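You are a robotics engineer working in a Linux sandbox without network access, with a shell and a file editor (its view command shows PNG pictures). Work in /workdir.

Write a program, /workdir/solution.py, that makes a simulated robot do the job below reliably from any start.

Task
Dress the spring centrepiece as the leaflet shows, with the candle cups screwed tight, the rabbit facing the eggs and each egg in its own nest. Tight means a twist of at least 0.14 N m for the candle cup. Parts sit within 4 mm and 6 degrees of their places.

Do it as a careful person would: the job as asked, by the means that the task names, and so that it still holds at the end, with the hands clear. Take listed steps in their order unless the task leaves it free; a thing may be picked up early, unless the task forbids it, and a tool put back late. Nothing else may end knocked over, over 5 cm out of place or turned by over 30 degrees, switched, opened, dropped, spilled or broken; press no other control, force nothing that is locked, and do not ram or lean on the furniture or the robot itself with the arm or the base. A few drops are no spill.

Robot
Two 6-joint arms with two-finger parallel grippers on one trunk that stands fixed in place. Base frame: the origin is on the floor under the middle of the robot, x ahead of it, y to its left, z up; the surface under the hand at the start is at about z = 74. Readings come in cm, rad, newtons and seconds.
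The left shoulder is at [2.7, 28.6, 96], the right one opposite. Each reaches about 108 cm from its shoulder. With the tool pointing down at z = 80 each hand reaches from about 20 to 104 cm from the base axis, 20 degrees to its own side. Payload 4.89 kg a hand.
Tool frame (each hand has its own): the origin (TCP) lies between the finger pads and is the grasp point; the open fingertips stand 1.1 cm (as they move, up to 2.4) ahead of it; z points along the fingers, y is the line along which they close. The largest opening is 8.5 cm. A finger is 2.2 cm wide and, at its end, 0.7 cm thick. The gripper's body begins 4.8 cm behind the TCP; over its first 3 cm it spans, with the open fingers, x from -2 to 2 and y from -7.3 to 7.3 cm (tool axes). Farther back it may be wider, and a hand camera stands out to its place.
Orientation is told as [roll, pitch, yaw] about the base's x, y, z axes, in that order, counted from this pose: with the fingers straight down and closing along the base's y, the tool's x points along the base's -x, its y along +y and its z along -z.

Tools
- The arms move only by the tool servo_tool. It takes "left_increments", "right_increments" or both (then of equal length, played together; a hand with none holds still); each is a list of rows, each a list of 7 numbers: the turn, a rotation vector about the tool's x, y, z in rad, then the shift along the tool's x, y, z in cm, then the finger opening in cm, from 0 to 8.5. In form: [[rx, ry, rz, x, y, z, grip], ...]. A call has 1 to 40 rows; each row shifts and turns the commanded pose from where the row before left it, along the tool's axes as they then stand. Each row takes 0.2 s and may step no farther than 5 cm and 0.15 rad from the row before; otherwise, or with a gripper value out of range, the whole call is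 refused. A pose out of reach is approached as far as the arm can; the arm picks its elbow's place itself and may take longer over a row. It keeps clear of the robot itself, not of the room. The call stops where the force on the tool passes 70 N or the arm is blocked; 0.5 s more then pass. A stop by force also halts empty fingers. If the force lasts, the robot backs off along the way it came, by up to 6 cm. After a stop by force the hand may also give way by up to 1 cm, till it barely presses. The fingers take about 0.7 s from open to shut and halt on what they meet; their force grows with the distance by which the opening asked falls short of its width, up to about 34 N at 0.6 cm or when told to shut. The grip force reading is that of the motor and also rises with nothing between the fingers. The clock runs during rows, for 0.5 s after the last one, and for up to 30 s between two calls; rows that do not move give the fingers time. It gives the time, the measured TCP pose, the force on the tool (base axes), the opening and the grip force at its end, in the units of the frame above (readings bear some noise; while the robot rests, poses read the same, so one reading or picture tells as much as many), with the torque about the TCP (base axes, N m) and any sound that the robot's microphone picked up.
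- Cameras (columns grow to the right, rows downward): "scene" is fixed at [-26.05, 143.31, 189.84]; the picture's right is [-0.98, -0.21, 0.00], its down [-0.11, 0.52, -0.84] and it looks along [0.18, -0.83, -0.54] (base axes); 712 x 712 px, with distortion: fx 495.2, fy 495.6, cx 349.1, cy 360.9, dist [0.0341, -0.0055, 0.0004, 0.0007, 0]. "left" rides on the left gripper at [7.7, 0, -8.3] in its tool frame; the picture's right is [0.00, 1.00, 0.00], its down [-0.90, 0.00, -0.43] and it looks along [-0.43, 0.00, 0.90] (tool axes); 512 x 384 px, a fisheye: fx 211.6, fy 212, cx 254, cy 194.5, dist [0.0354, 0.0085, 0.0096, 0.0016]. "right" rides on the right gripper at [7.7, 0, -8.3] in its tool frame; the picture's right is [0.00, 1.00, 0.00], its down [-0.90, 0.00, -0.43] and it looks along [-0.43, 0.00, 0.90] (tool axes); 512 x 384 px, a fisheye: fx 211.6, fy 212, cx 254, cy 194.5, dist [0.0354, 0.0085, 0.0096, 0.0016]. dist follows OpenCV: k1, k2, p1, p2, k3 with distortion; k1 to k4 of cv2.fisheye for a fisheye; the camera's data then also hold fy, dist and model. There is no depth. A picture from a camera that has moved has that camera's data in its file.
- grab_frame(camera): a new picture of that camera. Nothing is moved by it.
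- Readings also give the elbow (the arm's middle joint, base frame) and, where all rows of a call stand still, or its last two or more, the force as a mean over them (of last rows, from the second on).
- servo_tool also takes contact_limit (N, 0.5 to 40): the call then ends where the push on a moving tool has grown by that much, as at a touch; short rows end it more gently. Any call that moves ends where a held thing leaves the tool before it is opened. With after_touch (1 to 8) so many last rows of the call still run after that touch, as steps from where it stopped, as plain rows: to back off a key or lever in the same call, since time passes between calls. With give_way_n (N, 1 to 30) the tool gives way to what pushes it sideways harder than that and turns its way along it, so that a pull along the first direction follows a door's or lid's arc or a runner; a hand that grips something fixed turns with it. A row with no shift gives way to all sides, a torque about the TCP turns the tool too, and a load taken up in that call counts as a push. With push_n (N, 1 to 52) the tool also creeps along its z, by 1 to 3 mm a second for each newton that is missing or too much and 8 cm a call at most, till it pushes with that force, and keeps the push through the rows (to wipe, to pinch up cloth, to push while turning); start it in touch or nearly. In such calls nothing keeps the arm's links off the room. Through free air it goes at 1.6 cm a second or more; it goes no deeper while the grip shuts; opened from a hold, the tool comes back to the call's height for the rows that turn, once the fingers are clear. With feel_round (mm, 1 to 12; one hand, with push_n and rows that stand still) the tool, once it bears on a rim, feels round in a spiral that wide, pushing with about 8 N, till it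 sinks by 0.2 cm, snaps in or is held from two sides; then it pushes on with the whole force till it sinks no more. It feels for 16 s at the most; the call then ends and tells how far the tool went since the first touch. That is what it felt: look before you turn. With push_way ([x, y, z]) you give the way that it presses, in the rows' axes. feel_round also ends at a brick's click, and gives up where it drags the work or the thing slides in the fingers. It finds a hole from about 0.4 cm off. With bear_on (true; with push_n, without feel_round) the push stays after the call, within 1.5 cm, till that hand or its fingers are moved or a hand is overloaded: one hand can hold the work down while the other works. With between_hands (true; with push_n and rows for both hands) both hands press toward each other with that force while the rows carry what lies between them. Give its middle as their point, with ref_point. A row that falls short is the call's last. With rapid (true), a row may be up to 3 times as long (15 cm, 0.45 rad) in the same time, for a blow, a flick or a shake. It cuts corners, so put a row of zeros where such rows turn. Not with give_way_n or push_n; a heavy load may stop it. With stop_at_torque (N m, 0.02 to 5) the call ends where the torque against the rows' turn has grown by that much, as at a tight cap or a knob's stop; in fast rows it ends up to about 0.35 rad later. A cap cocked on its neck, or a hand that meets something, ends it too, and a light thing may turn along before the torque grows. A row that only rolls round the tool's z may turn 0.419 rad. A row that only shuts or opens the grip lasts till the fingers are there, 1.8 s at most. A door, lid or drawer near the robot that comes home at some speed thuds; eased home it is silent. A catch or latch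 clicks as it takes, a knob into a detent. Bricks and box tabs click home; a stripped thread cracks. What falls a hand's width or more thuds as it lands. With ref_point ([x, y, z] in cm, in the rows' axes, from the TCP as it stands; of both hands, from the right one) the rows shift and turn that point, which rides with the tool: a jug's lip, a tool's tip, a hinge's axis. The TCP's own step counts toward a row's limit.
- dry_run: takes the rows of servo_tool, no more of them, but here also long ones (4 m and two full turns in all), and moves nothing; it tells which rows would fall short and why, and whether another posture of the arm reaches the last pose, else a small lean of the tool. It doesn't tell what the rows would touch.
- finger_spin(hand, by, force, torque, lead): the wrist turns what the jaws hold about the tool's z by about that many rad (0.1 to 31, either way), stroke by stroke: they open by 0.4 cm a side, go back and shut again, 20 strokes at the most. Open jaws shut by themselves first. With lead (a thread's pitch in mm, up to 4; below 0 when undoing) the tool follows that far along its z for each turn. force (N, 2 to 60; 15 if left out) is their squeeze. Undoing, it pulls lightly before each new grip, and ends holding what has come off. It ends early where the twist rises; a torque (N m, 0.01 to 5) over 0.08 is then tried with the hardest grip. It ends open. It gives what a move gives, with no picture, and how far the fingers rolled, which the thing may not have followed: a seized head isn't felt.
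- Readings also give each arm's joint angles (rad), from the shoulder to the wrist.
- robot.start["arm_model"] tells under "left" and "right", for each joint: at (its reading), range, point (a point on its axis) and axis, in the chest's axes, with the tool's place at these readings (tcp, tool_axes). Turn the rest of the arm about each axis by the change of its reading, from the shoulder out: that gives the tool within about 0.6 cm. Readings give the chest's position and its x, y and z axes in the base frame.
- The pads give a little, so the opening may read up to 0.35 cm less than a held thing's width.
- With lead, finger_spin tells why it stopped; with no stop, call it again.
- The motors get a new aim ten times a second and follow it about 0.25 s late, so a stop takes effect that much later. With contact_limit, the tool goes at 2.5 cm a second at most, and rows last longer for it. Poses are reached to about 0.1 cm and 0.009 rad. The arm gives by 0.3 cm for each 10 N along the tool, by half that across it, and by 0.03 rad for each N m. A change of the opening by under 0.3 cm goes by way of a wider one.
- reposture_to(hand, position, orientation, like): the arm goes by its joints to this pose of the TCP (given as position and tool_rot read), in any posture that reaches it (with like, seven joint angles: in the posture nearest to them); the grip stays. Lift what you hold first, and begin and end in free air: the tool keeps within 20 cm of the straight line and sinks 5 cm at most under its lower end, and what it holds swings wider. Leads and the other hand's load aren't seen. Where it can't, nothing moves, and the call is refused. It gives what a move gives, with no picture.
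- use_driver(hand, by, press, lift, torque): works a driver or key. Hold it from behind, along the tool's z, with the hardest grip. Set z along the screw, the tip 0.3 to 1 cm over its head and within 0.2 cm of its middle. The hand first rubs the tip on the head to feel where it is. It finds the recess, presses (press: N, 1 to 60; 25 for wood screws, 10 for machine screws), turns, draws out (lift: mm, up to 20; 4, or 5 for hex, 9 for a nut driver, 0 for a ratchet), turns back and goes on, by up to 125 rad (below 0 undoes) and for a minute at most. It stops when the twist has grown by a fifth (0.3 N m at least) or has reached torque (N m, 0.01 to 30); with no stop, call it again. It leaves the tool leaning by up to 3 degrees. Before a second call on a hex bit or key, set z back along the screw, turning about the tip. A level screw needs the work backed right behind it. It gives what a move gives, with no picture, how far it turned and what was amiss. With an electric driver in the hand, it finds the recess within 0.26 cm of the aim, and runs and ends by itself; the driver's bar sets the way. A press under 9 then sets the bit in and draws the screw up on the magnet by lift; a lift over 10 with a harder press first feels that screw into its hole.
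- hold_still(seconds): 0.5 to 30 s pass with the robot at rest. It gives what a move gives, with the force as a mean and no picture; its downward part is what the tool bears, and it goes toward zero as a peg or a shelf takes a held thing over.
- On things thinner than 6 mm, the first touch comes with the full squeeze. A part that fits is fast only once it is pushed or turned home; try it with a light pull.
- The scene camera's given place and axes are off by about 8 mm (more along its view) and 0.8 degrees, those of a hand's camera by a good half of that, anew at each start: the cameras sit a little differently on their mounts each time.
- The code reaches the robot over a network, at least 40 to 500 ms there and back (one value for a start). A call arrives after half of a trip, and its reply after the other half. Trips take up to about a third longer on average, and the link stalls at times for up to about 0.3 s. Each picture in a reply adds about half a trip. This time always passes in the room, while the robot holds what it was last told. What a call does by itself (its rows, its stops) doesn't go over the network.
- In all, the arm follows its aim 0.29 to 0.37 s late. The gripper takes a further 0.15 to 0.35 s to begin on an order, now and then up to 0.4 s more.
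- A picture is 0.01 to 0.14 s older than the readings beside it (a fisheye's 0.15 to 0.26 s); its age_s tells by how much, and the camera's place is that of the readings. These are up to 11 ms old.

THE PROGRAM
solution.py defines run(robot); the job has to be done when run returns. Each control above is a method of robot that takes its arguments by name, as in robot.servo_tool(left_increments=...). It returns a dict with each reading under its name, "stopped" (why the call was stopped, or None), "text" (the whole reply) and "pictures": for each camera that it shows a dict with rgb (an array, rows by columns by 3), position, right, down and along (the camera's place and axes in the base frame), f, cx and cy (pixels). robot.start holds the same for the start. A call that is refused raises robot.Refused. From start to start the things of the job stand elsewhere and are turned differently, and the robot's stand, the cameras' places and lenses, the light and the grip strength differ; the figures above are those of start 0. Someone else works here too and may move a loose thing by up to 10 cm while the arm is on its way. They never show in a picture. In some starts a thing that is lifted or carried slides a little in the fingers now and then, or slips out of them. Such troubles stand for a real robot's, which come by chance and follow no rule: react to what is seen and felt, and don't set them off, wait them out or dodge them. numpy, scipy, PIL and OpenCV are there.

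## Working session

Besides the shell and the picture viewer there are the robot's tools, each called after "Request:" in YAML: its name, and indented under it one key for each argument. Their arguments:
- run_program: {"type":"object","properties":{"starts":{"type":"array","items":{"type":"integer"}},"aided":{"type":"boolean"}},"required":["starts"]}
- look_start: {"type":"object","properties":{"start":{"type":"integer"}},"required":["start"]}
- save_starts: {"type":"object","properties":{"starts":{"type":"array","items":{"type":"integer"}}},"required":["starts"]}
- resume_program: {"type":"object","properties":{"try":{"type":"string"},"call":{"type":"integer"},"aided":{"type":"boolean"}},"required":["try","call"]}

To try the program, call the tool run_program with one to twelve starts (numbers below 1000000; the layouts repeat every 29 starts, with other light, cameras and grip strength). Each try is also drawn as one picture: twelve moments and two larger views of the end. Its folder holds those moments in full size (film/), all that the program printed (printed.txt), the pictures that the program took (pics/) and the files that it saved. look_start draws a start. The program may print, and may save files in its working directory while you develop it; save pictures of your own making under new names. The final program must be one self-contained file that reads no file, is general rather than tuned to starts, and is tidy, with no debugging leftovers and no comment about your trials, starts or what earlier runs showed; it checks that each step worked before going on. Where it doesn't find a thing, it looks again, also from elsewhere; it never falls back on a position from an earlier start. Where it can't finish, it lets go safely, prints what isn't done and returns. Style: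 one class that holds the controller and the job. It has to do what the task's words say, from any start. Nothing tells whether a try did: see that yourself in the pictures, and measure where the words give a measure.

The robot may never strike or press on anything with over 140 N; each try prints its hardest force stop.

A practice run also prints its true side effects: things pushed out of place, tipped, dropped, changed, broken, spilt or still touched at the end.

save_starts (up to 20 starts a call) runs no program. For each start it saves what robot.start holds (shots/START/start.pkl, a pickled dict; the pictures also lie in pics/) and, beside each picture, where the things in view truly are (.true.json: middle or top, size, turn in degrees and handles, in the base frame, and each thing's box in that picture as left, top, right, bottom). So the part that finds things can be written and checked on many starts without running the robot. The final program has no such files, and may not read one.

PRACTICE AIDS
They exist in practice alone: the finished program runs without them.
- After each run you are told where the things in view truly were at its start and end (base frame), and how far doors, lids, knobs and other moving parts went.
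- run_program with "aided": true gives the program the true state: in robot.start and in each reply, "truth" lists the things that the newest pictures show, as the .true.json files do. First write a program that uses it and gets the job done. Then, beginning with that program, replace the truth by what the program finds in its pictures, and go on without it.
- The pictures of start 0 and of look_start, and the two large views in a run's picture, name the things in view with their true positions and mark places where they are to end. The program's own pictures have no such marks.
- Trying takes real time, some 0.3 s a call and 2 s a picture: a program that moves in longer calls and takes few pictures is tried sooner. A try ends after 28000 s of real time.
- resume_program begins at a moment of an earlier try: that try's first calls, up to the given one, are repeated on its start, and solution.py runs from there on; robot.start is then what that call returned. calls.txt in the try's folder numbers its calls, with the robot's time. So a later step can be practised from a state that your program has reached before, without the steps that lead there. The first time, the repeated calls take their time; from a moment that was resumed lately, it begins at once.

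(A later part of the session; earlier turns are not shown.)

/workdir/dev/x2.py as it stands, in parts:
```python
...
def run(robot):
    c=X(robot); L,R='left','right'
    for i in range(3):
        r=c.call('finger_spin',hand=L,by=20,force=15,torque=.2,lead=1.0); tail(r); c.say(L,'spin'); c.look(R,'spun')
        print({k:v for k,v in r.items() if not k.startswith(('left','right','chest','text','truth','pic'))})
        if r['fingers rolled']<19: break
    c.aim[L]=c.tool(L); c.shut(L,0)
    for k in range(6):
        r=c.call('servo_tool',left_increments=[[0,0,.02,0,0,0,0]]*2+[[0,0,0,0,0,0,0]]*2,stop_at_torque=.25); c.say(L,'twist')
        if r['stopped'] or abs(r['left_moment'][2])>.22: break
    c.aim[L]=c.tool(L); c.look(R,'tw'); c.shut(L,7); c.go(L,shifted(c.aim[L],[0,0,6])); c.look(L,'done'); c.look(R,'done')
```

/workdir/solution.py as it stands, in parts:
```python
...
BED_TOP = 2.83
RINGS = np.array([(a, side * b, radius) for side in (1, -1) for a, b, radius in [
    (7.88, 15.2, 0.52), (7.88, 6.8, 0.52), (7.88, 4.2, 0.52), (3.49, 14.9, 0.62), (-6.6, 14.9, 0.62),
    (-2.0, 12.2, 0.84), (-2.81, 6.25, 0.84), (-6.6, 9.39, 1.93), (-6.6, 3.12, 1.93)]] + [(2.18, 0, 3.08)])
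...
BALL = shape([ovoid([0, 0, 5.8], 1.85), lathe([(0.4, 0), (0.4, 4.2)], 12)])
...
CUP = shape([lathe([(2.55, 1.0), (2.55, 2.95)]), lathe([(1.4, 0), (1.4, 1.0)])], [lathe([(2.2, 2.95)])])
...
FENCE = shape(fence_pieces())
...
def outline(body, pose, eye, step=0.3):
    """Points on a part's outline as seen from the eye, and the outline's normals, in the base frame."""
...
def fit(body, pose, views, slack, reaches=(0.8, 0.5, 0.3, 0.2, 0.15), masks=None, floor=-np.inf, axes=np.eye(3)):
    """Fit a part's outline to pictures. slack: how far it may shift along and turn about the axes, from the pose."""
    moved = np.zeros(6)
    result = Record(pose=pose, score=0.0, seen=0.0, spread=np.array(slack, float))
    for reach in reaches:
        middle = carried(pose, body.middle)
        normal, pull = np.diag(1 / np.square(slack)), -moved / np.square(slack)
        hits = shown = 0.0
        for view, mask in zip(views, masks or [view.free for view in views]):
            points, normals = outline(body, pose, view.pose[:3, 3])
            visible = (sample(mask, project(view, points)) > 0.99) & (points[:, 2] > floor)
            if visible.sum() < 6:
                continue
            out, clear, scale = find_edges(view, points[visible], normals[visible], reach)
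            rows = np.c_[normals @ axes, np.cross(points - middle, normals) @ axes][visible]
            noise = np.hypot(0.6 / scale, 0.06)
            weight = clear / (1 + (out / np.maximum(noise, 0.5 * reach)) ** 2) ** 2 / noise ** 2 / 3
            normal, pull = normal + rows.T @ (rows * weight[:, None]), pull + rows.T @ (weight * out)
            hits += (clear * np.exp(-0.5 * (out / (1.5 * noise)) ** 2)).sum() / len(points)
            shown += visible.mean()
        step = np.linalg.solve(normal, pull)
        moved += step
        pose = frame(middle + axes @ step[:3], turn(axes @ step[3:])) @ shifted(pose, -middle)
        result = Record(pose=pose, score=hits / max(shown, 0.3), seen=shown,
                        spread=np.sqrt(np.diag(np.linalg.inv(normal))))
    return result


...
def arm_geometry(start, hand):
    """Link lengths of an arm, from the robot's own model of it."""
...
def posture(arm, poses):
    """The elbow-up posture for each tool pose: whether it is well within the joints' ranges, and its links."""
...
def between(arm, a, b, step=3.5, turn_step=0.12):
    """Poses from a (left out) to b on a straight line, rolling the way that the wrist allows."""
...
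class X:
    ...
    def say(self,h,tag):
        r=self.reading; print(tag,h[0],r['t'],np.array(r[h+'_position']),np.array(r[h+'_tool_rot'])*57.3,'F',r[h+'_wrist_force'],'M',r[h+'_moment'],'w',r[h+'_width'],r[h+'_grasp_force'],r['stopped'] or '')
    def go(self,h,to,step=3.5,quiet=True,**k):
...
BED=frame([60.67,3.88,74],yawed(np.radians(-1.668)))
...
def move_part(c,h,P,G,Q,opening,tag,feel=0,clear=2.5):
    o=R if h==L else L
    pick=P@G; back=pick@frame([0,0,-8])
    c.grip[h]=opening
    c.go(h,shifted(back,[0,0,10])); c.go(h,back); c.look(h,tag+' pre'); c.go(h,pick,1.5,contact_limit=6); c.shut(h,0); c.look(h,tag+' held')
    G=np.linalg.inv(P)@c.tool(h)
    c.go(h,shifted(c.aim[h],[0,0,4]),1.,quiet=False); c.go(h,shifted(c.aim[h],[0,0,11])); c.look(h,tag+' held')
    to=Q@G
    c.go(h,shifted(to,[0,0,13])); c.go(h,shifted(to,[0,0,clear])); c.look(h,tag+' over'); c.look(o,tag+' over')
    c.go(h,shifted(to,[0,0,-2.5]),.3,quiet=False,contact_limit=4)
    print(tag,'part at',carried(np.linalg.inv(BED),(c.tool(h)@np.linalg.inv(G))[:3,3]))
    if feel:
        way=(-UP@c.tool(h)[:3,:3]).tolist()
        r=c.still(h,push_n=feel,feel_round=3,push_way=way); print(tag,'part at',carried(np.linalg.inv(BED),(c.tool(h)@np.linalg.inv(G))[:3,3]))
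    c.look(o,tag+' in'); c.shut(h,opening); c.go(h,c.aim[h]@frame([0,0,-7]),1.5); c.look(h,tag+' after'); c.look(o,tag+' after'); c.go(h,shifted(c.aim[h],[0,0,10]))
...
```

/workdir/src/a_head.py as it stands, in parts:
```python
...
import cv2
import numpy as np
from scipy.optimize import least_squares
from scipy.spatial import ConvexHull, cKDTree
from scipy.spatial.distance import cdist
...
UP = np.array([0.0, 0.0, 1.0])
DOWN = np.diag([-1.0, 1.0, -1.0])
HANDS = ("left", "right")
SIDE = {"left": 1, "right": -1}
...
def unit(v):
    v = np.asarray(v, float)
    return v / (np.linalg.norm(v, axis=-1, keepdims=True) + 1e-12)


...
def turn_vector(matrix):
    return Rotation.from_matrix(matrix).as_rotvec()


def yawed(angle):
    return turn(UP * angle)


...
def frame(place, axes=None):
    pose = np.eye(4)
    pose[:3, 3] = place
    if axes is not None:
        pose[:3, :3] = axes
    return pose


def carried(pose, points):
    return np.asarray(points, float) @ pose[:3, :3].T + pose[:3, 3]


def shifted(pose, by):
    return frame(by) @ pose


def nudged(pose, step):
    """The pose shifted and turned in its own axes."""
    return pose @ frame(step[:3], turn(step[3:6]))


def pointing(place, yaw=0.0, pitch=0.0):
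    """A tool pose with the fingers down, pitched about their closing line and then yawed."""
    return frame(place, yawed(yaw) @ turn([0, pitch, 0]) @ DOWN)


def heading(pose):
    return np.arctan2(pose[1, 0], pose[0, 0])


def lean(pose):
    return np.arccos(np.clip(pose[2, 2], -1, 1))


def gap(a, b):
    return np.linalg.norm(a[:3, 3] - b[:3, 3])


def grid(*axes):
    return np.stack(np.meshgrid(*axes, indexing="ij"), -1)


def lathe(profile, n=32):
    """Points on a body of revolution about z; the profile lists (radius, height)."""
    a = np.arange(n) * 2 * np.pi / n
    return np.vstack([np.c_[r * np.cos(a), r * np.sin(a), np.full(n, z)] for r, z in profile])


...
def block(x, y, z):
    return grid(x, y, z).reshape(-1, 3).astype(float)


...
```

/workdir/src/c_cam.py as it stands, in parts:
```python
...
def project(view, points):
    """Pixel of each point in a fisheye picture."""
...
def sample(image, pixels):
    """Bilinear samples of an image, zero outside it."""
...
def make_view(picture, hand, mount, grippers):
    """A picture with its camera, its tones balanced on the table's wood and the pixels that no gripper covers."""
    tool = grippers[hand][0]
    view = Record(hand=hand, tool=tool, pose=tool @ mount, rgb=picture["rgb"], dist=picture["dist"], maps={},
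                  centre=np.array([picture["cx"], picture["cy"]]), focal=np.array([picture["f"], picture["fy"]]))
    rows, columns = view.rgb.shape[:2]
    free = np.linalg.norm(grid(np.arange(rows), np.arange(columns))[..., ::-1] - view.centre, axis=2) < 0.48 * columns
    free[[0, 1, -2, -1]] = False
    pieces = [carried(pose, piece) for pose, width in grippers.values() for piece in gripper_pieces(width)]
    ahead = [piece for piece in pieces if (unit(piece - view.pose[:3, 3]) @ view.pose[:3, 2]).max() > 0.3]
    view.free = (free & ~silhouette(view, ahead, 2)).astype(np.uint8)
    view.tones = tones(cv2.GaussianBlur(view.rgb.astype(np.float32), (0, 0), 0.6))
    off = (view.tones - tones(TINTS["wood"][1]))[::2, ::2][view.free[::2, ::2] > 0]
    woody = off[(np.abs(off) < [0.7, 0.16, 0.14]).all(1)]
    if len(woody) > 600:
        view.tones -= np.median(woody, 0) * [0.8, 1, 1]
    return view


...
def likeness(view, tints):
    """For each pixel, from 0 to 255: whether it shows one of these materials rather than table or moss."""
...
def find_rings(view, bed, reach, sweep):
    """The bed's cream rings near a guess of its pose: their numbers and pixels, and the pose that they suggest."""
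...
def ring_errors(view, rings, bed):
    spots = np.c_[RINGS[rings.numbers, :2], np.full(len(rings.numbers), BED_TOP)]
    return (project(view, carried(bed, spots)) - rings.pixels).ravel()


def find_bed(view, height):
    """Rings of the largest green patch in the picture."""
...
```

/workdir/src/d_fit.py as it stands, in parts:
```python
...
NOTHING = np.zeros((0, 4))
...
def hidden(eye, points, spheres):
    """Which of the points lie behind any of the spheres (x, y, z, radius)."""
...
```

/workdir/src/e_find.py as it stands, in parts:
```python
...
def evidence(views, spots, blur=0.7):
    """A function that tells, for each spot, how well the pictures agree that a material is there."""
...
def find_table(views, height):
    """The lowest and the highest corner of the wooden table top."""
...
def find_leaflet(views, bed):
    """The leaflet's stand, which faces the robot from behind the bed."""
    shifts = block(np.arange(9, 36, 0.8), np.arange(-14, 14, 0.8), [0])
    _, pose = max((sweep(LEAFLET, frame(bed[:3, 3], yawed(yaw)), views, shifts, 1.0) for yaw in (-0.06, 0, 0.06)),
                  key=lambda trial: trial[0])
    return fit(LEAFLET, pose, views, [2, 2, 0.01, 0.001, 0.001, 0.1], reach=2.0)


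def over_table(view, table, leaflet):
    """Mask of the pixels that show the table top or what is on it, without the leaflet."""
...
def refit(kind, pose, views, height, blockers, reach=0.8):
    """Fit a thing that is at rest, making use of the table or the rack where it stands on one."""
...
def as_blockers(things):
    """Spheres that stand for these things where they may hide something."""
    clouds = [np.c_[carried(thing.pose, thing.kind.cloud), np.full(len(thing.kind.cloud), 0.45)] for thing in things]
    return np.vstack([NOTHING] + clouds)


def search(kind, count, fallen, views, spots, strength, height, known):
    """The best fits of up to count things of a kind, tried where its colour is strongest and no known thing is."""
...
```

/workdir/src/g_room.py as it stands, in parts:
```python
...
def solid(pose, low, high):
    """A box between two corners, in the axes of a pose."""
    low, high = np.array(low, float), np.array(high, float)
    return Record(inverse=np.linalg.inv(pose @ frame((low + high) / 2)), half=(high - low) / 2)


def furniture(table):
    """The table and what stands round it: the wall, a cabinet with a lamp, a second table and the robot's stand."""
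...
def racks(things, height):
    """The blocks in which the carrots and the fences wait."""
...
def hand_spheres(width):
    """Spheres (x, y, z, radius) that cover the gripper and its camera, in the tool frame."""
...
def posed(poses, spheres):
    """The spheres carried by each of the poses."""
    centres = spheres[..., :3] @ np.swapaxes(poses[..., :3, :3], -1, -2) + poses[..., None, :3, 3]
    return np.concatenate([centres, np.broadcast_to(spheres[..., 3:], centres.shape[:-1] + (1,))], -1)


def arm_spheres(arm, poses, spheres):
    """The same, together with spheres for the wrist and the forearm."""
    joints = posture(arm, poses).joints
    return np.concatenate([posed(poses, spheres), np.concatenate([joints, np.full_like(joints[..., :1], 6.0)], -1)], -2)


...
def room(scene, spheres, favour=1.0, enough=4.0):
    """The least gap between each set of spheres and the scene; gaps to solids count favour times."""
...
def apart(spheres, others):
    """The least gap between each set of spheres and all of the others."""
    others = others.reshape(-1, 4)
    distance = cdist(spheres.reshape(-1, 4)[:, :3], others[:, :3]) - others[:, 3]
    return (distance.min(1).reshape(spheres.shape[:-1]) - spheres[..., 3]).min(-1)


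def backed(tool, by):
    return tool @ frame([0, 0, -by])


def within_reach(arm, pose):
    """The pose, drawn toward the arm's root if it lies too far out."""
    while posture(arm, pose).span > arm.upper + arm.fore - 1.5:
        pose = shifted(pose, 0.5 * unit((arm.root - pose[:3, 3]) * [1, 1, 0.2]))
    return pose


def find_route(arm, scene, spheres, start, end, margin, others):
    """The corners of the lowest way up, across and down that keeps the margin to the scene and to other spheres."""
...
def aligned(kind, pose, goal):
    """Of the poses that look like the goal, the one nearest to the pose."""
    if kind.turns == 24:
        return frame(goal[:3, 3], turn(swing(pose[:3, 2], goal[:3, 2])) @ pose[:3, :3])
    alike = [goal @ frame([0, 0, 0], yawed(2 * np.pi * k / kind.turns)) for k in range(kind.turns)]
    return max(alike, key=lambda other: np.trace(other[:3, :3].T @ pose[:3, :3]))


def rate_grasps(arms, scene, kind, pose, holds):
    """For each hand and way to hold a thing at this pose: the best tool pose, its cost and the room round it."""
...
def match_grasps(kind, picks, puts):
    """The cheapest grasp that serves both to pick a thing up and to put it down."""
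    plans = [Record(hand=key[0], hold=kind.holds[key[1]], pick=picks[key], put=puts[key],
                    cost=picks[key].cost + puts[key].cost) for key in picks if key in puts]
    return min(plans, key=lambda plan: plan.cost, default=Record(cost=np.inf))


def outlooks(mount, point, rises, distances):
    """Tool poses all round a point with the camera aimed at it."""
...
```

```bash
cd /workdir && wc -l src/* && python -c "exec(open('dev/lib.py').read()); print(len(BALL.holds), len(STEPS))" && grep -n "finger_spin\|rolled\|strokes" -r runs/011_start1/printed.txt runs/012_start1/printed.txt | head; tail -5 runs/012_start1/calls.txt
```

```text
  114 src/a_head.py
   26 src/b_shapes.py
  133 src/b_things.py
  149 src/c_cam.py
  133 src/d_fit.py
  113 src/e_find.py
   54 src/f_arm.py
  168 src/g_room.py
  890 total
48 20
runs/011_start1/printed.txt:46:fingers rolled: 12.008
runs/011_start1/printed.txt:47:strokes: 5
runs/012_start1/printed.txt:1:t: 153.0 | fingers rolled: 6.667 | strokes: 5 | stopped: the twist at the wrist rose to the torque asked for
runs/012_start1/printed.txt:3:{'stopped': 'the twist at the wrist rose to the torque asked for', 't': 153.0, 'fingers rolled': 6.667, 'strokes': 5}
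57 165.6 s servo_tool
58 166.7 s hold_still
59 166.8 s grab_frame
60 168.0 s hold_still
61 168.1 s grab_frame
```

```bash
cd /workdir && cat >> src/c_cam.py <<'E'
def calibrate(views, mounts, bed, reach, sweep):
    """The cameras' mounts and the bed's pose that best explain the rings, and how many rings each camera saw."""
    sightings = [(view, find_rings(view, bed, reach, sweep)) for view in views]
    sightings = [(view, rings) for view, rings in sightings if len(rings.numbers) > 3]
    slack = np.array([1, 1, 1, 0.02, 0.02, 0.02] * 2 + [3, 3, 0.1, 0.1])

    def unpack(p):
        return ({hand: nudged(mounts[hand], p[6 * i:6 * i + 6]) for i, hand in enumerate(HANDS)},
                nudged(bed, [*p[12:15], 0, 0, p[15]]))

    def errors(p):
        tried, pose = unpack(p)
        for view, _ in sightings:
            view.pose = view.tool @ tried[view.hand]
        return np.concatenate([0.3 * p / slack] + [ring_errors(view, rings, pose) for view, rings in sightings])

    solved = least_squares(errors, np.zeros(16), loss="soft_l1", f_scale=0.3, x_scale=slack).x
    return (*unpack(solved), [sum(len(rings.numbers) for view, rings in sightings if view.hand == hand) for hand in HANDS])


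E
python - <<'P'
s=open('/workdir/src/c_cam.py').read()
s=s.replace('''    view = Record(hand=hand, tool=tool, pose=tool @ mount, rgb=picture["rgb"], dist=picture["dist"], maps={},
                  centre=np.array([picture["cx"], picture["cy"]]), focal=np.array([picture["f"], picture["fy"]]))''','''    view = Record(hand=hand, tool=tool, pose=tool @ mount, picture=picture, grippers=grippers, maps={},
                  rgb=picture["rgb"], dist=picture["dist"], centre=np.array([picture["cx"], picture["cy"]]),
                  focal=np.array([picture["f"], picture["fy"]]))''')
open('/workdir/src/c_cam.py','w').write(s)
s=open('/workdir/src/a_head.py').read()
s=s.replace("import least_squares","import least_squares, linear_sum_assignment").replace('''def gap(a, b):''','''def twist(a, b):
    return np.linalg.norm(turn_vector(a[:3, :3].T @ b[:3, :3]))


def gap(a, b):''').replace("import numpy as np\n","import numpy as np\nfrom numpy.linalg import inv\n")
open('/workdir/src/a_head.py','w').write(s)
P
sed -i 's/np\.linalg\.inv(/inv(/g' src/*.py
cat > src/s_job.py <<'E'
# ---------------------------------------------------------------- the job

# Camera stations of the left hand from the bed's middle (mirrored for the right): ahead, aside, up, yaw and pitch.
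WIDE_LOOKS = [(-8, 40, 30, 0, 0), (12, 36, 28, 0, -0.2), (4, 20, 29, -1.57, 0), (-10, 12, 30, 0, 0)]
CLOSE_LOOKS = [(-2, 6, 16, -1.2, 0), (1, 2, 18, 0, 0.2), (-2, -4, 16, 1.2, 0), (-7, 0, 16, 0, -0.4)]
OPEN = 8.5
HOVER = 1.5
SCREWED_DOWN = 2.95
TIGHT = 0.2


class Centrepiece:
    """Drives both arms and dresses the centrepiece. A step that goes wrong raises RuntimeError and is tried again."""

    def __init__(self, robot):
        self.robot = robot
        self.reading = dict(robot.start)
        self.arms = {hand: arm_geometry(robot.start, hand) for hand in HANDS}
        self.aim = {hand: self.tool(hand) for hand in HANDS}
        self.grip = dict.fromkeys(HANDS, OPEN)
        self.mounts = {}
        for hand in HANDS:
            picture = robot.start["pictures"][hand]
            camera = frame(picture["position"], np.transpose([picture[axis] for axis in ("right", "down", "along")]))
            self.mounts[hand] = inv(self.tool(hand)) @ camera
        self.height = 74.0
        self.bed = self.table = self.held = None
        self.solids = [solid(np.eye(4), [20, -200, 0], [200, 200, self.height + 11])]
        self.leaflet = Record(kind=LEAFLET, pose=None)
        self.things = [Record(kind=kind, pose=None, last=None, views=[], place=None)
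                       for kind, count in STOCK for _ in range(count)]
        self.places = [Record(kind=kind, pose=frame([a, b, kind.seat], yawed(yaw)), mouth=kind.mouth, done=False)
                       for kind, a, b, yaw in STEPS]

    # ------------------------------------------------------------ moving

    def tool(self, hand):
        axes = Rotation.from_euler("xyz", self.reading[hand + "_tool_rot"]).as_matrix()
        return frame(self.reading[hand + "_position"], axes @ DOWN)

    def call(self, name, **arguments):
        """Use one of the robot's controls, and draw the remembered aims toward where the hands really are."""
        self.reading.update(getattr(self.robot, name)(**arguments))
        for hand in HANDS:
            aim, tool = self.aim[hand], self.tool(hand)
            trust = 1.0 if gap(aim, tool) > 0.2 or twist(aim, tool) > 0.03 else 0.3
            error = inv(aim) @ tool
            self.aim[hand] = nudged(aim, trust * np.r_[error[:3, 3], turn_vector(error[:3, :3])])
        if self.held:
            self.held.thing.pose = self.tool(self.held.hand) @ self.held.pose
            if self.reading[self.held.hand + "_width"] < self.held.width - min(1.0, 0.5 * self.held.width):
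                thing, self.held = self.held.thing, None
                self.lose(thing)
                raise RuntimeError(f"the {thing.kind.name} slipped out of the fingers")
        return self.reading["stopped"]

    def play(self, hand, poses, **options):
        """Send a hand through these poses; tells why it was stopped, if it was."""
        for first in range(0, len(poses), 40):
            part = poses[first:first + 40]
            steps = [inv(a) @ b for a, b in zip([self.aim[hand]] + part, part)]
            rows = [np.r_[turn_vector(step[:3, :3]), step[:3, 3], self.grip[hand]].tolist() for step in steps]
            self.aim[hand] = part[-1]
            if self.call("servo_tool", **{hand + "_increments": rows}, **options):
                break
        return self.reading["stopped"]

    def line(self, hand, corners, step):
        """Poses from the hand's aim through these corners, with a pause at each so that it isn't cut."""
        poses = []
        for a, b in zip([self.aim[hand]] + corners, corners):
            if gap(a, b) > 0.01 or twist(a, b) > 0.001:
                poses += poses[-1:] + between(self.arms[hand], a, b, step)
        return poses or corners[-1:]

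    def go(self, hand, corners, step=3.0):
        """Move through free air, and make sure of having arrived."""
        stopped = self.play(hand, self.line(hand, corners, step))
        if stopped or gap(self.tool(hand), corners[-1]) > 1.0:
            raise RuntimeError(f"the {hand} hand didn't get where it was sent ({stopped or 'it fell short'})")

    def set_grip(self, hand, opening):
        self.grip[hand] = float(opening)
        self.play(hand, [self.aim[hand]])

    def known(self, without=None):
        return [thing for thing in [self.leaflet] + self.things if thing.pose is not None and thing is not without]

    def scene(self, without=None):
        bed = [] if self.bed is None else [solid(self.bed, BED.corners.min(0), BED.corners.max(0))]
        return Record(tree=cKDTree(np.vstack([as_blockers(self.known(without))[:, :3], -UP])), solids=self.solids + bed)

    def bulk(self, hand):
        """Spheres for a hand and for what it holds, in its tool frame."""
        if self.held and self.held.hand == hand:
            cloud = carried(self.held.pose, self.held.thing.kind.cloud[::2])
            return np.vstack([hand_spheres(self.held.width), np.c_[cloud, np.zeros(len(cloud))]])
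        return hand_spheres(max(self.grip[hand], self.reading[hand + "_width"]))

    def body(self, hand, poses=None):
        """Spheres for a whole arm at these tool poses, or as it stands."""
        return arm_spheres(self.arms[hand], np.array([self.aim[hand]] if poses is None else poses), self.bulk(hand))

    def route(self, hand, target, others=NOTHING):
        carrying = self.held and self.held.hand == hand
        return find_route(self.arms[hand], self.scene(self.held.thing if carrying else None), self.bulk(hand),
                          self.aim[hand], target, 1.8 if carrying else 3.0, others)

    def travel(self, hand, target, then=()):
        """Go to a pose clear of everything; the other hand makes way, also for the poses that are to follow."""
        other = OTHER[hand]
        busy = self.held and self.held.hand == other
        corners = self.route(hand, target, self.body(other) if busy else NOTHING)
        if corners is None:
            raise RuntimeError(f"no free way for the {hand} hand")
        if not busy:
            self.make_way(other, self.body(hand, self.line(hand, corners, 4.0) + list(then)))
        self.go(hand, corners, 2.2 if self.held and not busy else 3.5)

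    def make_way(self, hand, spheres):
        """Take a hand out of the way of these spheres, no farther than needed."""
        if apart(self.body(hand), spheres)[0] > 4:
            return
        side, scene = SIDE[hand], self.scene()
        spots = [shifted(self.aim[hand], [-back, side * out, up]) for back, out, up in block([0, 10], [12, 24], [4, 12])]
        spots += [pointing([x, side * y, 108]) for x, y in ((40, 45), (40, 60), (26, 68))]
        for spot in sorted(spots, key=lambda spot: gap(spot, self.aim[hand])):
            body = self.body(hand, [spot])
            if posture(self.arms[hand], spot).fine and room(scene, body)[0] > 3 and apart(body, spheres)[0] > 5:
                corners = self.route(hand, spot, self.body(OTHER[hand]))
                if corners:
                    return self.go(hand, corners, 3.5)
        raise RuntimeError(f"the {hand} hand can't make way")

    # ------------------------------------------------------------ looking

    def look(self, *hands):
        self.call("hold_still", seconds=0.5)
        grippers = {hand: (self.tool(hand), self.reading[hand + "_width"]) for hand in HANDS}
        return [make_view(self.robot.grab_frame(camera=hand)["pictures"][hand], hand, self.mounts[hand], grippers)
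                for hand in hands]

    def tour(self, stations, offset=0.0):
        """Pictures by each hand from these stations round the bed."""
        views = []
        for hand in HANDS:
            self.grip[hand], side = OPEN, SIDE[hand]
            for ahead, aside, up, yaw, pitch in stations:
                place = self.bed[:3, 3] + [ahead - abs(offset), side * (aside + offset), up]
                self.travel(hand, within_reach(self.arms[hand], pointing(place, side * yaw, pitch)))
                views += self.look(hand)
        return views

    def spot_bed(self):
        """Find the bed in the first pictures, or else from other places."""
        grippers = {hand: (self.tool(hand), OPEN) for hand in HANDS}
        views = [make_view(self.robot.start["pictures"][hand], hand, self.mounts[hand], grippers) for hand in HANDS]
        for x, y, hand in itertools.product((55, 68), (12, -5), HANDS):
            sightings = [rings for rings in (find_bed(view, self.height) for view in views) if rings]
            if sightings:
                return max(sightings, key=lambda rings: len(rings.numbers)).bed
            self.travel(hand, pointing([x, SIDE[hand] * y, self.height + 31]))
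            views = self.look(hand)
        raise RuntimeError("the bed wasn't found")

    def get_bearings(self):
        """Calibrate both cameras on the bed, then find the table, the leaflet and all that lies about."""
        self.bed = self.spot_bed()
        self.leaflet.pose = frame(self.bed[:3, 3] + [12, 0, 0])
        views = self.tour(WIDE_LOOKS + CLOSE_LOOKS)
        for offset in (2.0, -2.0, None):
            for reach, sweep in ((2.1, 0.036), (0.45, 0.0)):
                self.mounts, self.bed, counts = calibrate(views, self.mounts, self.bed, reach, sweep)
                views = [make_view(view.picture, view.hand, self.mounts[view.hand], view.grippers) for view in views]
            if min(counts) >= 30:
                break
            if offset is None:
                raise RuntimeError("the cameras don't show the bed's rings well enough")
            views += self.tour(CLOSE_LOOKS, offset)
        self.height = self.bed[2, 3]
        views = [view for view in views if view.tool[2, 3] > self.height + 22]
        self.table = find_table(views, self.height)
        if self.table is None:
            raise RuntimeError("the table wasn't found")
        self.leaflet.pose = find_leaflet(views, self.bed).pose
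        self.find_missing(views, fallen=False)
        self.solids = furniture(self.table) + racks(self.known(), self.height)
        if any(thing.pose is None for thing in self.things if thing.kind.holds):
            self.find_missing(self.tour(WIDE_LOOKS, 5.0), fallen=True)
            self.solids = furniture(self.table) + racks(self.known(), self.height)

    def find_missing(self, views, fallen, near=None):
        """Search these pictures for the things whose whereabouts aren't known, over the table or near a point."""
        (front, right, _), (back, left, _) = self.table
        spots = block(np.arange(front, back, 0.7), np.arange(right, left, 0.7), self.height + np.arange(1, 7.5))
        behind = carried(inv(self.leaflet.pose), spots)
        spots = spots[(behind[:, 0] < -1) | (np.abs(behind[:, 1]) > 22)]
        if near is not None:
            spots = spots[np.linalg.norm((spots - near)[:, :2], axis=1) < 20]
        on_bed = (np.abs(carried(inv(self.bed), spots)[:, :2]) < [11, 19]).all(1)
        for region in (spots[~on_bed], spots[on_bed & fallen & (spots[:, 2] > self.height + BED_TOP)]):
            proof = evidence(views, region) if len(region) else None
            for kind, _ in STOCK:
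                missing = [thing for thing in self.things if thing.kind is kind and thing.pose is None]
                if missing and proof:
                    colour = proof(lambda view: likeness(view, kind.tints[:1]) * over_table(view, self.table, self.leaflet.pose))
                    fits = search(kind, len(missing), fallen or kind is BALL, views, region, colour / 255, self.height,
                                  self.known())
                    for thing, found in zip(missing, fits):
                        thing.pose, thing.views = found.pose, found.views[:2]

    def lose(self, thing):
        """Note that a thing isn't where it was thought to be."""
        if thing.place:
            thing.place.done = False
        thing.last, thing.pose, thing.place = carried(thing.pose, thing.kind.core), None, None

    def look_round(self, point, count=3):
        """Pictures of a point from above, each from as far from the others as the hands can get."""
        scene, options, views = self.scene(), [], []
        for hand in HANDS:
            self.grip[hand] = OPEN
            poses = outlooks(self.mounts[hand], point, (0.95, 1.2), (28,))
            poses = poses[posture(self.arms[hand], poses).fine]
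            options += [(hand, pose) for pose in poses[room(scene, self.body(hand, poses)) > 3]] if len(poses) else []
        for _ in range(min(count, len(options))):
            hand, pose = max(options, key=lambda option: min(
                [25] + [gap(option[1] @ self.mounts[option[0]], view.pose) for view in views])
                - 0.15 * gap(option[1], self.aim[option[0]]) - 2 * twist(option[1], self.aim[option[0]]))
            self.travel(hand, pose)
            views += self.look(hand)
        return views

    def look_for(self, thing):
        """Search for a thing round the spot where it was last, and then all over the table."""
        if thing.last is not None:
            point = np.r_[thing.last[:2], self.height + 3]
            self.find_missing(self.look_round(point), True, point)
        for offset in (0.0, 7.0):
            if thing.pose is None:
                self.find_missing(self.tour(WIDE_LOOKS, offset), True)
        if thing.pose is None:
            raise RuntimeError(f"the {thing.kind.name} wasn't found")

    def watch(self, hand, then):
        """Bring a hand's camera to where it sees the thing that the other one holds, from another side."""
        thing, holder = self.held.thing, OTHER[hand]
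        self.grip[hand] = OPEN
        point = carried(thing.pose, thing.kind.middle * 0.7)
        poses = np.concatenate([[self.aim[hand]], outlooks(self.mounts[hand], point, (0.55, 0.75, 0.95), (25, 31))])
        poses = poses[posture(self.arms[hand], poses).fine]
        body, holding = self.body(hand, poses), self.body(holder, [self.aim[holder], *then])
        poses = poses[(room(self.scene(thing), body) > 3) & (apart(body, holding) > 4)]
        blockers = np.vstack([as_blockers(self.known(thing)), posed(self.aim[holder], hand_spheres(self.held.width))])
        points = carried(thing.pose, thing.kind.cloud[::4])
        own = unit(point - (self.aim[holder] @ self.mounts[holder])[:3, 3])

        def drawback(pose):
            camera = pose @ self.mounts[hand]
            sight, distance = unit(point - camera[:3, 3]), np.linalg.norm(point - camera[:3, 3])
            return (2 * hidden(camera[:3, 3], points, blockers).mean() + 1.5 * (sight @ own) ** 2 + 0.03 * distance
                    + 6 * (1 - sight @ camera[:3, 2]) + 0.006 * gap(pose, self.aim[hand]) + 0.15 * twist(pose, self.aim[hand]))

        for pose in sorted(poses, key=drawback)[:3]:
            corners = self.route(hand, pose, self.body(holder))
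            if corners:
                return self.go(hand, corners, 3.5)

    def follow_bed(self, views):
        """Keep track of small shifts of the bed by the rings that are still in sight."""
        blockers, sightings = as_blockers(self.known()), []
        for view in views:
            rings = find_rings(view, self.bed, 0.45, 0.0)
            rims = [carried(self.bed, lathe([(radius, BED_TOP)], 6) + [a, b, 0]) for a, b, radius in RINGS[rings.numbers]]
            clear = np.array([not hidden(view.pose[:3, 3], rim, blockers).any() for rim in rims], bool)
            sightings.append((view, Record(numbers=np.array(rings.numbers, int)[clear], pixels=rings.pixels[clear])))
        if sum(len(rings.numbers) for _, rings in sightings) >= 5:
            moved = lambda p: nudged(self.bed, [p[0], p[1], 0, 0, 0, p[2] / 12])
            errors = lambda p: np.concatenate([10 * p] + [ring_errors(view, rings, moved(p)) for view, rings in sightings])
            self.move_bed(moved(least_squares(errors, np.zeros(3), loss="soft_l1", f_scale=0.5).x))

    def move_bed(self, pose):
        for thing in self.things:
            if thing.place:
                thing.pose = pose @ inv(self.bed) @ thing.pose
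        self.bed = pose

    def fit_held(self, views):
        """See how the held thing really sits in the fingers."""
        thing, tool = self.held.thing, self.tool(self.held.hand)
        kind, blockers = thing.kind, as_blockers(self.known(thing))
        fitted = lambda pose, tilting: fit(kind, pose, views, [0.6, 0.3, 0.6] + [tilting] * 3, blockers, axes=tool[:3, :3])
        found = fitted(thing.pose, 0.15)
        if found.score < 0.55:
            slid = [shifted(nudged(tool, [0, 0, 0, 0, angle, 0]) @ self.held.pose, -down * UP)
                    for angle in (-0.6, -0.4, -0.2, 0, 0.2, 0.4, 0.6) for down in (0, 0.9)]
            found = max([found] + [fitted(pose, 0.15) for pose in slid], key=lambda found: found.merit)
        if twist(aligned(kind, found.pose, thing.pose), found.pose) < kind.wobble:
            found = fitted(thing.pose, 0.002)
        if found.score > 0.4:
            thing.pose, self.held.pose = found.pose, inv(tool) @ found.pose
        return found

    def inspect(self, thing, place, views):
        """Whether the pictures show the thing sitting in this place; if not, note where it is."""
        kind, goal = thing.kind, self.bed @ place.pose
        found = fit(kind, goal, views, [1, 1, 0.5, 0.1, 0.1, 0.2], as_blockers(self.known(thing)), self.height + place.mouth)
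        ideal = aligned(kind, found.pose, goal)
        off = np.linalg.norm(carried(found.pose, kind.core) - carried(ideal, kind.core))
        good = found.score > 0.45 and off < 0.36 and twist(found.pose, ideal) < 0.06 + kind.wobble
        thing.pose, thing.views = goal if good else found.pose, views[:2]
        if found.score <= 0.45:
            self.lose(thing)
        return good

    # ------------------------------------------------------------ planning

    def rate(self, thing, pose):
        return rate_grasps(self.arms, self.scene(thing), thing.kind, pose, thing.kind.holds)

    def choose(self, place):
        """The thing for this place that leaves the easiest work for the other places of its kind."""
        loose = [thing for thing in self.things if thing.kind is place.kind and not thing.place]
        if all(thing.pose is None for thing in loose):
            self.look_for(loose[0])
        loose = [thing for thing in loose if thing.pose is not None]
        nearest = min(loose, key=lambda thing: gap(thing.pose, self.bed @ place.pose))
        if len(loose) == 1 or gap(nearest.pose, self.bed @ place.pose) < 3:
            return nearest
        places = [place] + [other for other in self.places if other.kind is place.kind and not other.done and other is not place]
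        picks = [self.rate(thing, thing.pose) for thing in loose]
        puts = [self.rate(None, self.bed @ other.pose) for other in places[:len(loose)]]
        least = lambda rated: min([grasp.cost for grasp in rated.values()], default=100)
        costs = np.array([[min(match_grasps(place.kind, pick, put).cost, least(pick) + least(put) + 7) for pick in picks]
                          for put in puts])
        costs[0] *= 1.2
        return loose[linear_sum_assignment(costs)[1][0]]

    def resting_places(self, thing):
        """For each of some free spots, nearest first: the ways to put a thing down there for a while."""
        kind = thing.kind
        if kind is FENCE:
            yield [place for place in self.places if place.kind is kind and not place.done]
            return
        (front, right, _), (back, left, _) = self.table
        spots = block(np.arange(front + 8, back - 8, 2), np.arange(right + 8, left - 8, 2), [self.height + 2])
        scene = self.scene(thing)
        scene.solids = scene.solids[1:]
        free = room(scene, np.c_[spots, np.zeros(len(spots))][:, None], enough=10.0)
        way = np.linalg.norm(spots - thing.pose[:3, 3], axis=1) + 0.7 * np.linalg.norm(spots - self.bed[:3, 3], axis=1)
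        cost = np.where(free > kind.radius + 1, way + 1.5 * (10 - free) ** 2, np.inf)
        rest = kind.rests[0] if kind.racked else np.eye(3)
        for _ in range(8):
            if cost.min() == np.inf:
                return
            spot, places = spots[cost.argmin()], []
            cost[np.linalg.norm(spots - spot, axis=1) < 9] = np.inf
            for yaw in np.arange(8 if kind.racked or kind.turns == 1 else 1) * np.pi / 4:
                axes = yawed(yaw) @ rest
                pose = frame([*(spot - axes @ kind.middle)[:2], self.height - (kind.corners @ axes[2]).min()], axes)
                places.append(Record(kind=kind, pose=inv(self.bed) @ pose, mouth=pose[2, 3] - self.height))
            yield places

    def plan(self, thing, place):
        """How to take a thing to its place: in one go, or first to a spot from which it can be taken better."""
        picks, puts = self.rate(thing, thing.pose), self.rate(thing, self.bed @ place.pose)
        best = match_grasps(thing.kind, picks, puts)
        best.place = place
        if best.cost > 7.5 and picks and puts:
            for number, rests in enumerate(self.resting_places(thing)):
                for rest in rests:
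                    rated = self.rate(thing, self.bed @ rest.pose)
                    first = match_grasps(thing.kind, picks, rated)
                    first.place, first.cost = rest, first.cost + match_grasps(thing.kind, rated, puts).cost + 1.5
                    best = first if first.cost < best.cost else best
                if number >= 1 and best.cost < 14:
                    break
        if best.cost == np.inf:
            raise RuntimeError(f"no grasp takes the {thing.kind.name} to its place")
        return best

    # ------------------------------------------------------------ handling

    def approach(self, thing, plan):
        """Bring the hand before a thing and look: the tool pose for the grasp, or None if it needs a new plan."""
        hand, kind, before = plan.hand, thing.kind, thing.pose
        self.grip[hand] = min(OPEN, plan.hold.opening + np.clip(plan.pick.room - 0.6, 0, 1.0))
        self.travel(hand, backed(plan.pick.tool, 7), [plan.pick.tool])
        views, blockers = self.look(hand), as_blockers(self.known(thing))
        found = refit(kind, before, views, self.height, blockers)
        if found.score < 0.45 or np.linalg.norm(carried(found.pose, kind.core) - carried(before, kind.core)) > 1.0:
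            self.lose(thing)
            self.look_for(thing)
            return None
        both = refit(kind, found.pose, views + thing.views, self.height, blockers, 0.3)
        thing.pose = both.pose if both.score > found.score - 0.15 else found.pose
        tool = aligned(kind, before, thing.pose) @ inv(before) @ plan.pick.tool
        return tool if gap(tool, plan.pick.tool) < 0.3 + 0.5 * max(plan.pick.room, 0) else None

    def pick(self, thing, plan, tool):
        """Go down over a thing, shut the fingers and make sure by their opening that they hold it."""
        hand, hold, opening = plan.hand, plan.hold, self.grip[plan.hand]
        self.play(hand, self.line(hand, [backed(tool, 6), tool], 0.5), contact_limit=6)
        if gap(self.tool(hand), tool) < 0.45:
            self.set_grip(hand, 0)
            width = self.reading[hand + "_width"]
            if abs(width - hold.width) < 0.35 + 0.15 * hold.width:
                pose = inv(self.tool(hand)) @ thing.pose
                pose[1, 3] -= carried(pose, hold.point)[1]
                origin = Record(kind=thing.kind, pose=inv(self.bed) @ thing.pose,
                                mouth=thing.pose[2, 3] - self.height + 2 * bool(thing.kind.racked and lean(thing.pose) < 0.15))
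                self.held = Record(hand=hand, thing=thing, pose=pose, width=width, opening=hold.opening, origin=origin)
                return self.go(hand, [shifted(self.aim[hand], 2.2 * UP)], 0.6)
            self.set_grip(hand, opening)
        self.go(hand, [backed(self.aim[hand], 7)], 1.5)
        hold.cost += 2
        raise RuntimeError(f"the fingers missed the {thing.kind.name}")

    def rate_held(self, place):
        """The best tool pose that puts the held thing in this place, as it now sits in the fingers."""
        held = self.held
        hold = Record(tool=inv(held.pose), opening=held.opening, cost=0.0)
        rated = rate_grasps({held.hand: self.arms[held.hand]}, self.scene(held.thing), place.kind, self.bed @ place.pose, [hold])
        return rated.get((held.hand, 0))

    def lower(self, place, tool, feel):
        """Let the held thing down into its place by touch; tells whether it went in."""
        hand, thing = self.held.hand, self.held.thing
        depth = place.mouth - place.pose[2, 3]
        high = lambda: thing.pose[2, 3] - self.height - place.pose[2, 3]
        press = lambda **options: self.play(hand, [self.aim[hand]] * 4, push_n=8, push_way=(-self.aim[hand][2, :3]).tolist(),
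                                            **options)
        self.play(hand, self.line(hand, [shifted(tool, UP * (depth + 0.8)), shifted(tool, -0.3 * UP)], 0.3), contact_limit=4)
        if high() > max(0.3, depth - 0.45) and feel and high() < depth + 0.4:
            press(feel_round=3)
        if 0.3 < high() < depth - 0.45:
            press(give_way_n=2)
        return high() < max(0.35, depth - 0.6) if depth else high() < 0.8

    def put(self, place, grasp):
        """Carry the held thing over a place, look at it there with both cameras, set it in and let go."""
        hand, thing = self.held.hand, self.held.thing
        rise = UP * (place.mouth - place.pose[2, 3] + HOVER)
        tool, touches = grasp.tool, 0
        self.travel(hand, shifted(tool, rise), [tool, backed(tool, 7)])
        self.watch(OTHER[hand], [tool, backed(tool, 7)])
        for _ in range(6):
            views = self.look(*HANDS)
            self.follow_bed(views)
            self.fit_held(views)
            before, tool = tool, aligned(thing.kind, thing.pose, self.bed @ place.pose) @ inv(self.held.pose)
            if gap(tool, before) > 0.8 or twist(tool, before) > 0.12:
                grasp = self.rate_held(place)
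                if grasp is None:
                    raise RuntimeError(f"the {thing.kind.name} has slid too far in the fingers")
                tool = grasp.tool
                self.travel(hand, shifted(tool, rise), [tool, backed(tool, 7)])
                self.watch(OTHER[hand], [tool, backed(tool, 7)])
            elif self.lower(place, tool, feel=touches > 0):
                return self.release(grasp.room)
            else:
                touches += 1
                self.go(hand, [shifted(tool, rise)], 0.6)
        raise RuntimeError(f"the {thing.kind.name} didn't go into its place")

    def release(self, spare):
        held, self.held = self.held, None
        self.set_grip(held.hand, min(OPEN, held.opening + np.clip(spare - 0.6, 0, 1.0)))
        self.go(held.hand, [backed(self.aim[held.hand], 7)], 1.2)

    def set_down(self):
        """Get rid of the held thing gently: back where it was, on a free spot, or else on whatever is beneath it."""
        thing, hand = self.held.thing, self.held.hand
        try:
            for place in itertools.chain([self.held.origin], *self.resting_places(thing)):
                grasp = self.rate_held(place)
                if grasp:
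                    return self.put(place, grasp)
        except (RuntimeError, self.robot.Refused) as trouble:
            print(f"{trouble}.")
        if self.held:
            foot = carried(thing.pose, thing.kind.corners)[:, 2].min()
            self.play(hand, self.line(hand, [shifted(self.aim[hand], UP * (self.height - foot))], 0.4), contact_limit=4)
            self.release(0.0)
            self.lose(thing)

    def tighten(self, thing, place):
        """Screw a cup down on its stud until the twist at the wrist shows that it is tight."""
        goal = self.bed @ place.pose
        rated = rate_grasps(self.arms, self.scene(thing), CUP, goal, [hold for hold in CUP.holds if hold.tool[2, 2] < -0.999][:1])
        if not rated:
            raise RuntimeError("no hand reaches the candle cup from straight above")
        (hand, _), grasp = min(rated.items(), key=lambda item: item[1].cost + 0.02 * gap(item[1].tool, self.aim[item[0][0]]))
        self.grip[hand] = 6.5
        self.travel(hand, backed(grasp.tool, 5), [nudged(grasp.tool, [0, 0, 0, 0, 0, k * np.pi / 4]) for k in range(8)])
        self.play(hand, self.line(hand, [grasp.tool], 0.5), contact_limit=6)
        rolled, tight = 0.0, False
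        for _ in range(3):
            stopped = self.call("finger_spin", hand=hand, by=24, force=15, torque=TIGHT, lead=1.2)
            rolled += self.reading["fingers rolled"]
            tight = "torque" in (stopped or "")
            if tight:
                break
        self.grip[hand] = 6.5
        self.go(hand, [shifted(self.aim[hand], 7 * UP)], 1.2)
        place.pose = shifted(place.pose, UP * (SCREWED_DOWN - place.pose[2, 3]))
        if not (tight and self.inspect(thing, place, self.look(*HANDS))):
            raise RuntimeError("the candle cup didn't screw down tight")

    def fill(self, place):
        """One attempt to bring the right thing a step nearer to its place."""
        thing = self.choose(place)
        plan = self.plan(thing, place)
        tool = self.approach(thing, plan)
        if tool is None:
            return
        self.pick(thing, plan, tool)
        self.put(plan.place, plan.put)
        views = self.look(*HANDS)
        if plan.place is not place:
            thing.pose, thing.views = refit(thing.kind, thing.pose, views, self.height, as_blockers(self.known(thing))).pose, views
        elif not self.inspect(thing, place, views):
            raise RuntimeError(f"the {thing.kind.name} doesn't sit right")
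        else:
            if thing.kind is CUP:
                self.tighten(thing, place)
            thing.place, place.done = place, True

    def dress(self):
        for place in self.places:
            for _ in range(8):
                if not place.done:
                    try:
                        self.fill(place)
                    except (RuntimeError, self.robot.Refused) as trouble:
                        print(f"{trouble}.")
                        if self.held:
                            self.set_down()

    def clear_hands(self):
        for hand in HANDS:
            self.travel(hand, pointing([42, SIDE[hand] * 42, 108]))

    def run(self):
        try:
            self.get_bearings()
            self.dress()
            self.clear_hands()
        except (RuntimeError, self.robot.Refused) as trouble:
            print(f"{trouble}.")
        left = [place.kind.name for place in self.places if not place.done]
        print("Not done: " + ", ".join(left) + "." if left else "The centrepiece is dressed.")


def run(robot):
    Centrepiece(robot).run()
E
sed -i 's/^SIDE = .*/&\nOTHER = {"left": "right", "right": "left"}/' src/a_head.py
cat > dev/hooks.py <<'E'


# ================================================================ development only
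import pickle, time, traceback, resource
np.set_printoptions(precision=2, suppress=True, linewidth=200)
_log = open('log.txt', 'w'); _crops = []; _records = []
def say(*a): print(*a, file=_log, flush=True)
def _crop(v, kind, pose, label, size=150):
    c=carried(pose,kind.middle); e=v.pose[:3,3]; l=unit(c-e); half=kind.radius+1.2
    r=unit(np.cross(l,UP+[.01,0,0])); dn=np.cross(l,r)
    g=grid(*[np.linspace(-half,half,size)]*2); im=np.ascontiguousarray(sample(v.rgb,project(v,c+g[...,:1]*dn+g[...,1:]*r)))
    pts,n=outline(kind,pose,e,.3); q=e+(pts-e)*(np.linalg.norm(c-e)/((pts-e)@l))[:,None]-c
    for a in q: cv2.circle(im,(int(round((a@r/half+1)*(size-1)/2)),int(round((a@dn/half+1)*(size-1)/2))),0,(0,255,255),-1)
    cv2.putText(im,label,(1,10),0,.36,(255,255,0),1); _crops.append(im)
def _sheet():
    for k in range(0,len(_crops),70):
        ims=_crops[k:k+70]
        while len(ims)%10: ims.append(ims[0]*0)
        cv2.imwrite(f'sheet{k//70}.jpg',np.vstack([np.hstack(ims[i:i+10]) for i in range(0,len(ims),10)])[...,::-1])
    pickle.dump(_records,open('records.pkl','wb'))
_fit=fit; _last=[None]
def fit(*a,**k):
    _last[0]=_fit(*a,**k); return _last[0]
def _err(kind,pose,goal):
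    i=aligned(kind,pose,goal); return '%s %s'%(carried(pose,kind.core)-carried(i,kind.core),np.round(np.degrees(turn_vector(pose[:3,:3]@i[:3,:3].T)),1))
class Dev(Centrepiece):
    n=0
    def at(self): return '[%d %.0f]'%(self.n,self.reading['t'])
    def call(self,name,**k):
        self.n+=1
        try: return super().call(name,**k)
        except self.robot.Refused as e: say(self.at(),'REFUSED',name,e); raise
        finally:
            r=self.reading; o={a:b for a,b in k.items() if 'incr' not in a and a not in('seconds','push_way')}
            h=k.get('hand') or ('left' if 'left_increments' in k else 'right')
            snd=[l for l in r.get('text','').split('\n') if 'sound' in l.lower() or 'heard' in l.lower()]
            if (r['stopped'] and (not o or 'push' not in r['stopped'] or 'push_n' in o)) or name=='finger_spin' or 'push_n' in o or snd:
                say(self.at(),'  ',name,h,o,r['stopped'],r[h+'_wrist_force'],r[h+'_width'],r.get('fingers rolled') if name=='finger_spin' else '',self.tool(h)[:3,3],snd or '')
    def look(self,*hands):
        vs=super().look(*hands)
        for v in vs:
            self.n+=1; v.n=self.n
            _records.append(dict(n=self.n,hand=v.hand,pose=v.pose,grippers=v.grippers,bed=self.bed,mount=self.mounts[v.hand],things=[(t.kind.name,t.pose) for t in self.known()],held=self.held and self.held.thing.kind.name))
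        return vs
    def get_bearings(self):
        super().get_bearings()
        say(self.at(),'bed',self.bed[:3,3],'%.2f'%np.degrees(heading(self.bed)),'missing',[t.kind.name for t in self.things if t.pose is None],'cpu %.0f'%time.process_time())
        for t in self.things:
            if t.pose is not None: _crop(t.views[0],t.kind,t.pose,t.kind.name)
    def find_missing(self,views,fallen,near=None):
        m=[t for t in self.things if t.pose is None]; super().find_missing(views,fallen,near)
        if fallen:
            for t in m:
                say(self.at(),'SEARCH',t.kind.name,t.last,None if t.pose is None else (carried(t.pose,t.kind.core),round(np.degrees(lean(t.pose)))))
                if t.pose is not None: _crop(t.views[0],t.kind,t.pose,'%d found'%self.n)
    def plan(self,thing,place):
        p=super().plan(thing,place); tl=lambda T:np.degrees(np.arccos(min(1,-T[2,2])))
        say(self.at(),'PLAN',thing.kind.name,thing.pose[:3,3],'lean %.0f'%np.degrees(lean(thing.pose)),p.hand,'RELAY' if p.place is not place else '',p.place.pose[:3,3],'cost %.1f tilt %.0f %.0f room %.1f %.1f'%(p.cost,tl(p.pick.tool),tl(p.put.tool),p.pick.room,p.put.room),'cpu %.0f'%time.process_time())
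        return p
    def approach(self,thing,plan):
        b=thing.pose; look=self.look; seen=[]
        self.look=lambda *h:(seen.extend(look(*h)),seen[-len(h):])[1]
        try: r=super().approach(thing,plan)
        finally: del self.look
        say(self.at(),'  near %.2f'%_last[0].score,None if thing.pose is None else _err(thing.kind,thing.pose,b),'' if r is not None else 'AGAIN')
        _crop(seen[0],thing.kind,thing.pose if len(seen)==1 else b,'%d near'%seen[0].n)
        return r
    def pick(self,thing,plan,tool):
        super().pick(thing,plan,tool); say(self.at(),'  width',self.held.width,self.reading[plan.hand+'_width'])
    def follow_bed(self,views):
        b=self.bed; super().follow_bed(views); f=_fit(BED,self.bed,views,[2,2,.001,.001,.001,.1],as_blockers(self.known()))
        self.note='bed %s outline %.2f/%.1f %s'%((inv(b)@self.bed)[:2,3],f.score,f.shown,(inv(self.bed)@f.pose)[:2,3])
    def fit_held(self,views):
        t=self.held.thing; b=t.pose; f=super().fit_held(views)
        say(self.at(),'  held %.2f/%.1f'%(f.score,f.shown),_err(t.kind,t.pose,b),self.note)
        for v in views: _crop(v,t.kind,t.pose,'%d held %.2f'%(v.n,f.score))
        return f
    def lower(self,place,tool,feel):
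        t=self.held.thing; h=self.held.hand; r=super().lower(place,tool,feel)
        say(self.at(),'  lower',r if r else 'FAILED',(inv(self.bed)@t.pose)[:3,3]-place.pose[:3,3],self.reading[h+'_wrist_force'])
        return r
    def inspect(self,thing,place,views):
        r=super().inspect(thing,place,views); f=_last[0]
        say(self.at(),'  inspect',r if r else 'FAILED','%.2f/%.1f'%(f.score,f.shown),_err(thing.kind,f.pose,self.bed@place.pose))
        for v in views[:2]: _crop(v,thing.kind,f.pose,'%d in %.2f'%(getattr(v,'n',0),f.score))
        return r
    def fill(self,place):
        if LIMIT and self.n>LIMIT: raise KeyboardInterrupt
        try: super().fill(place)
        except Exception as e: say(self.at(),'TROUBLE',repr(e)); raise
def run(robot):
    d=Dev(robot)
    try: PREPARE(d); d.run()
    except KeyboardInterrupt: print('limit')
    except Exception: traceback.print_exc(); say(traceback.format_exc())
    finally:
        _sheet(); print(d.at(),'cpu %.0f mem %d'%(time.process_time(),resource.getrusage(0).ru_maxrss/1024))
LIMIT=900
PREPARE=lambda d:None
E
cat > dev/mk.sh <<'E'
#!/bin/bash
cd /workdir
if [ "$1" = final ]; then cat src/*.py > solution.py; else cat src/*.py dev/hooks.py $1 > solution.py; fi
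python -m py_compile solution.py && wc -l solution.py
E
chmod +x dev/mk.sh; dev/mk.sh; python -m pyflakes solution.py 2>&1 | head
```

```text
1572 solution.py
python3.13: No module named pyflakes
```

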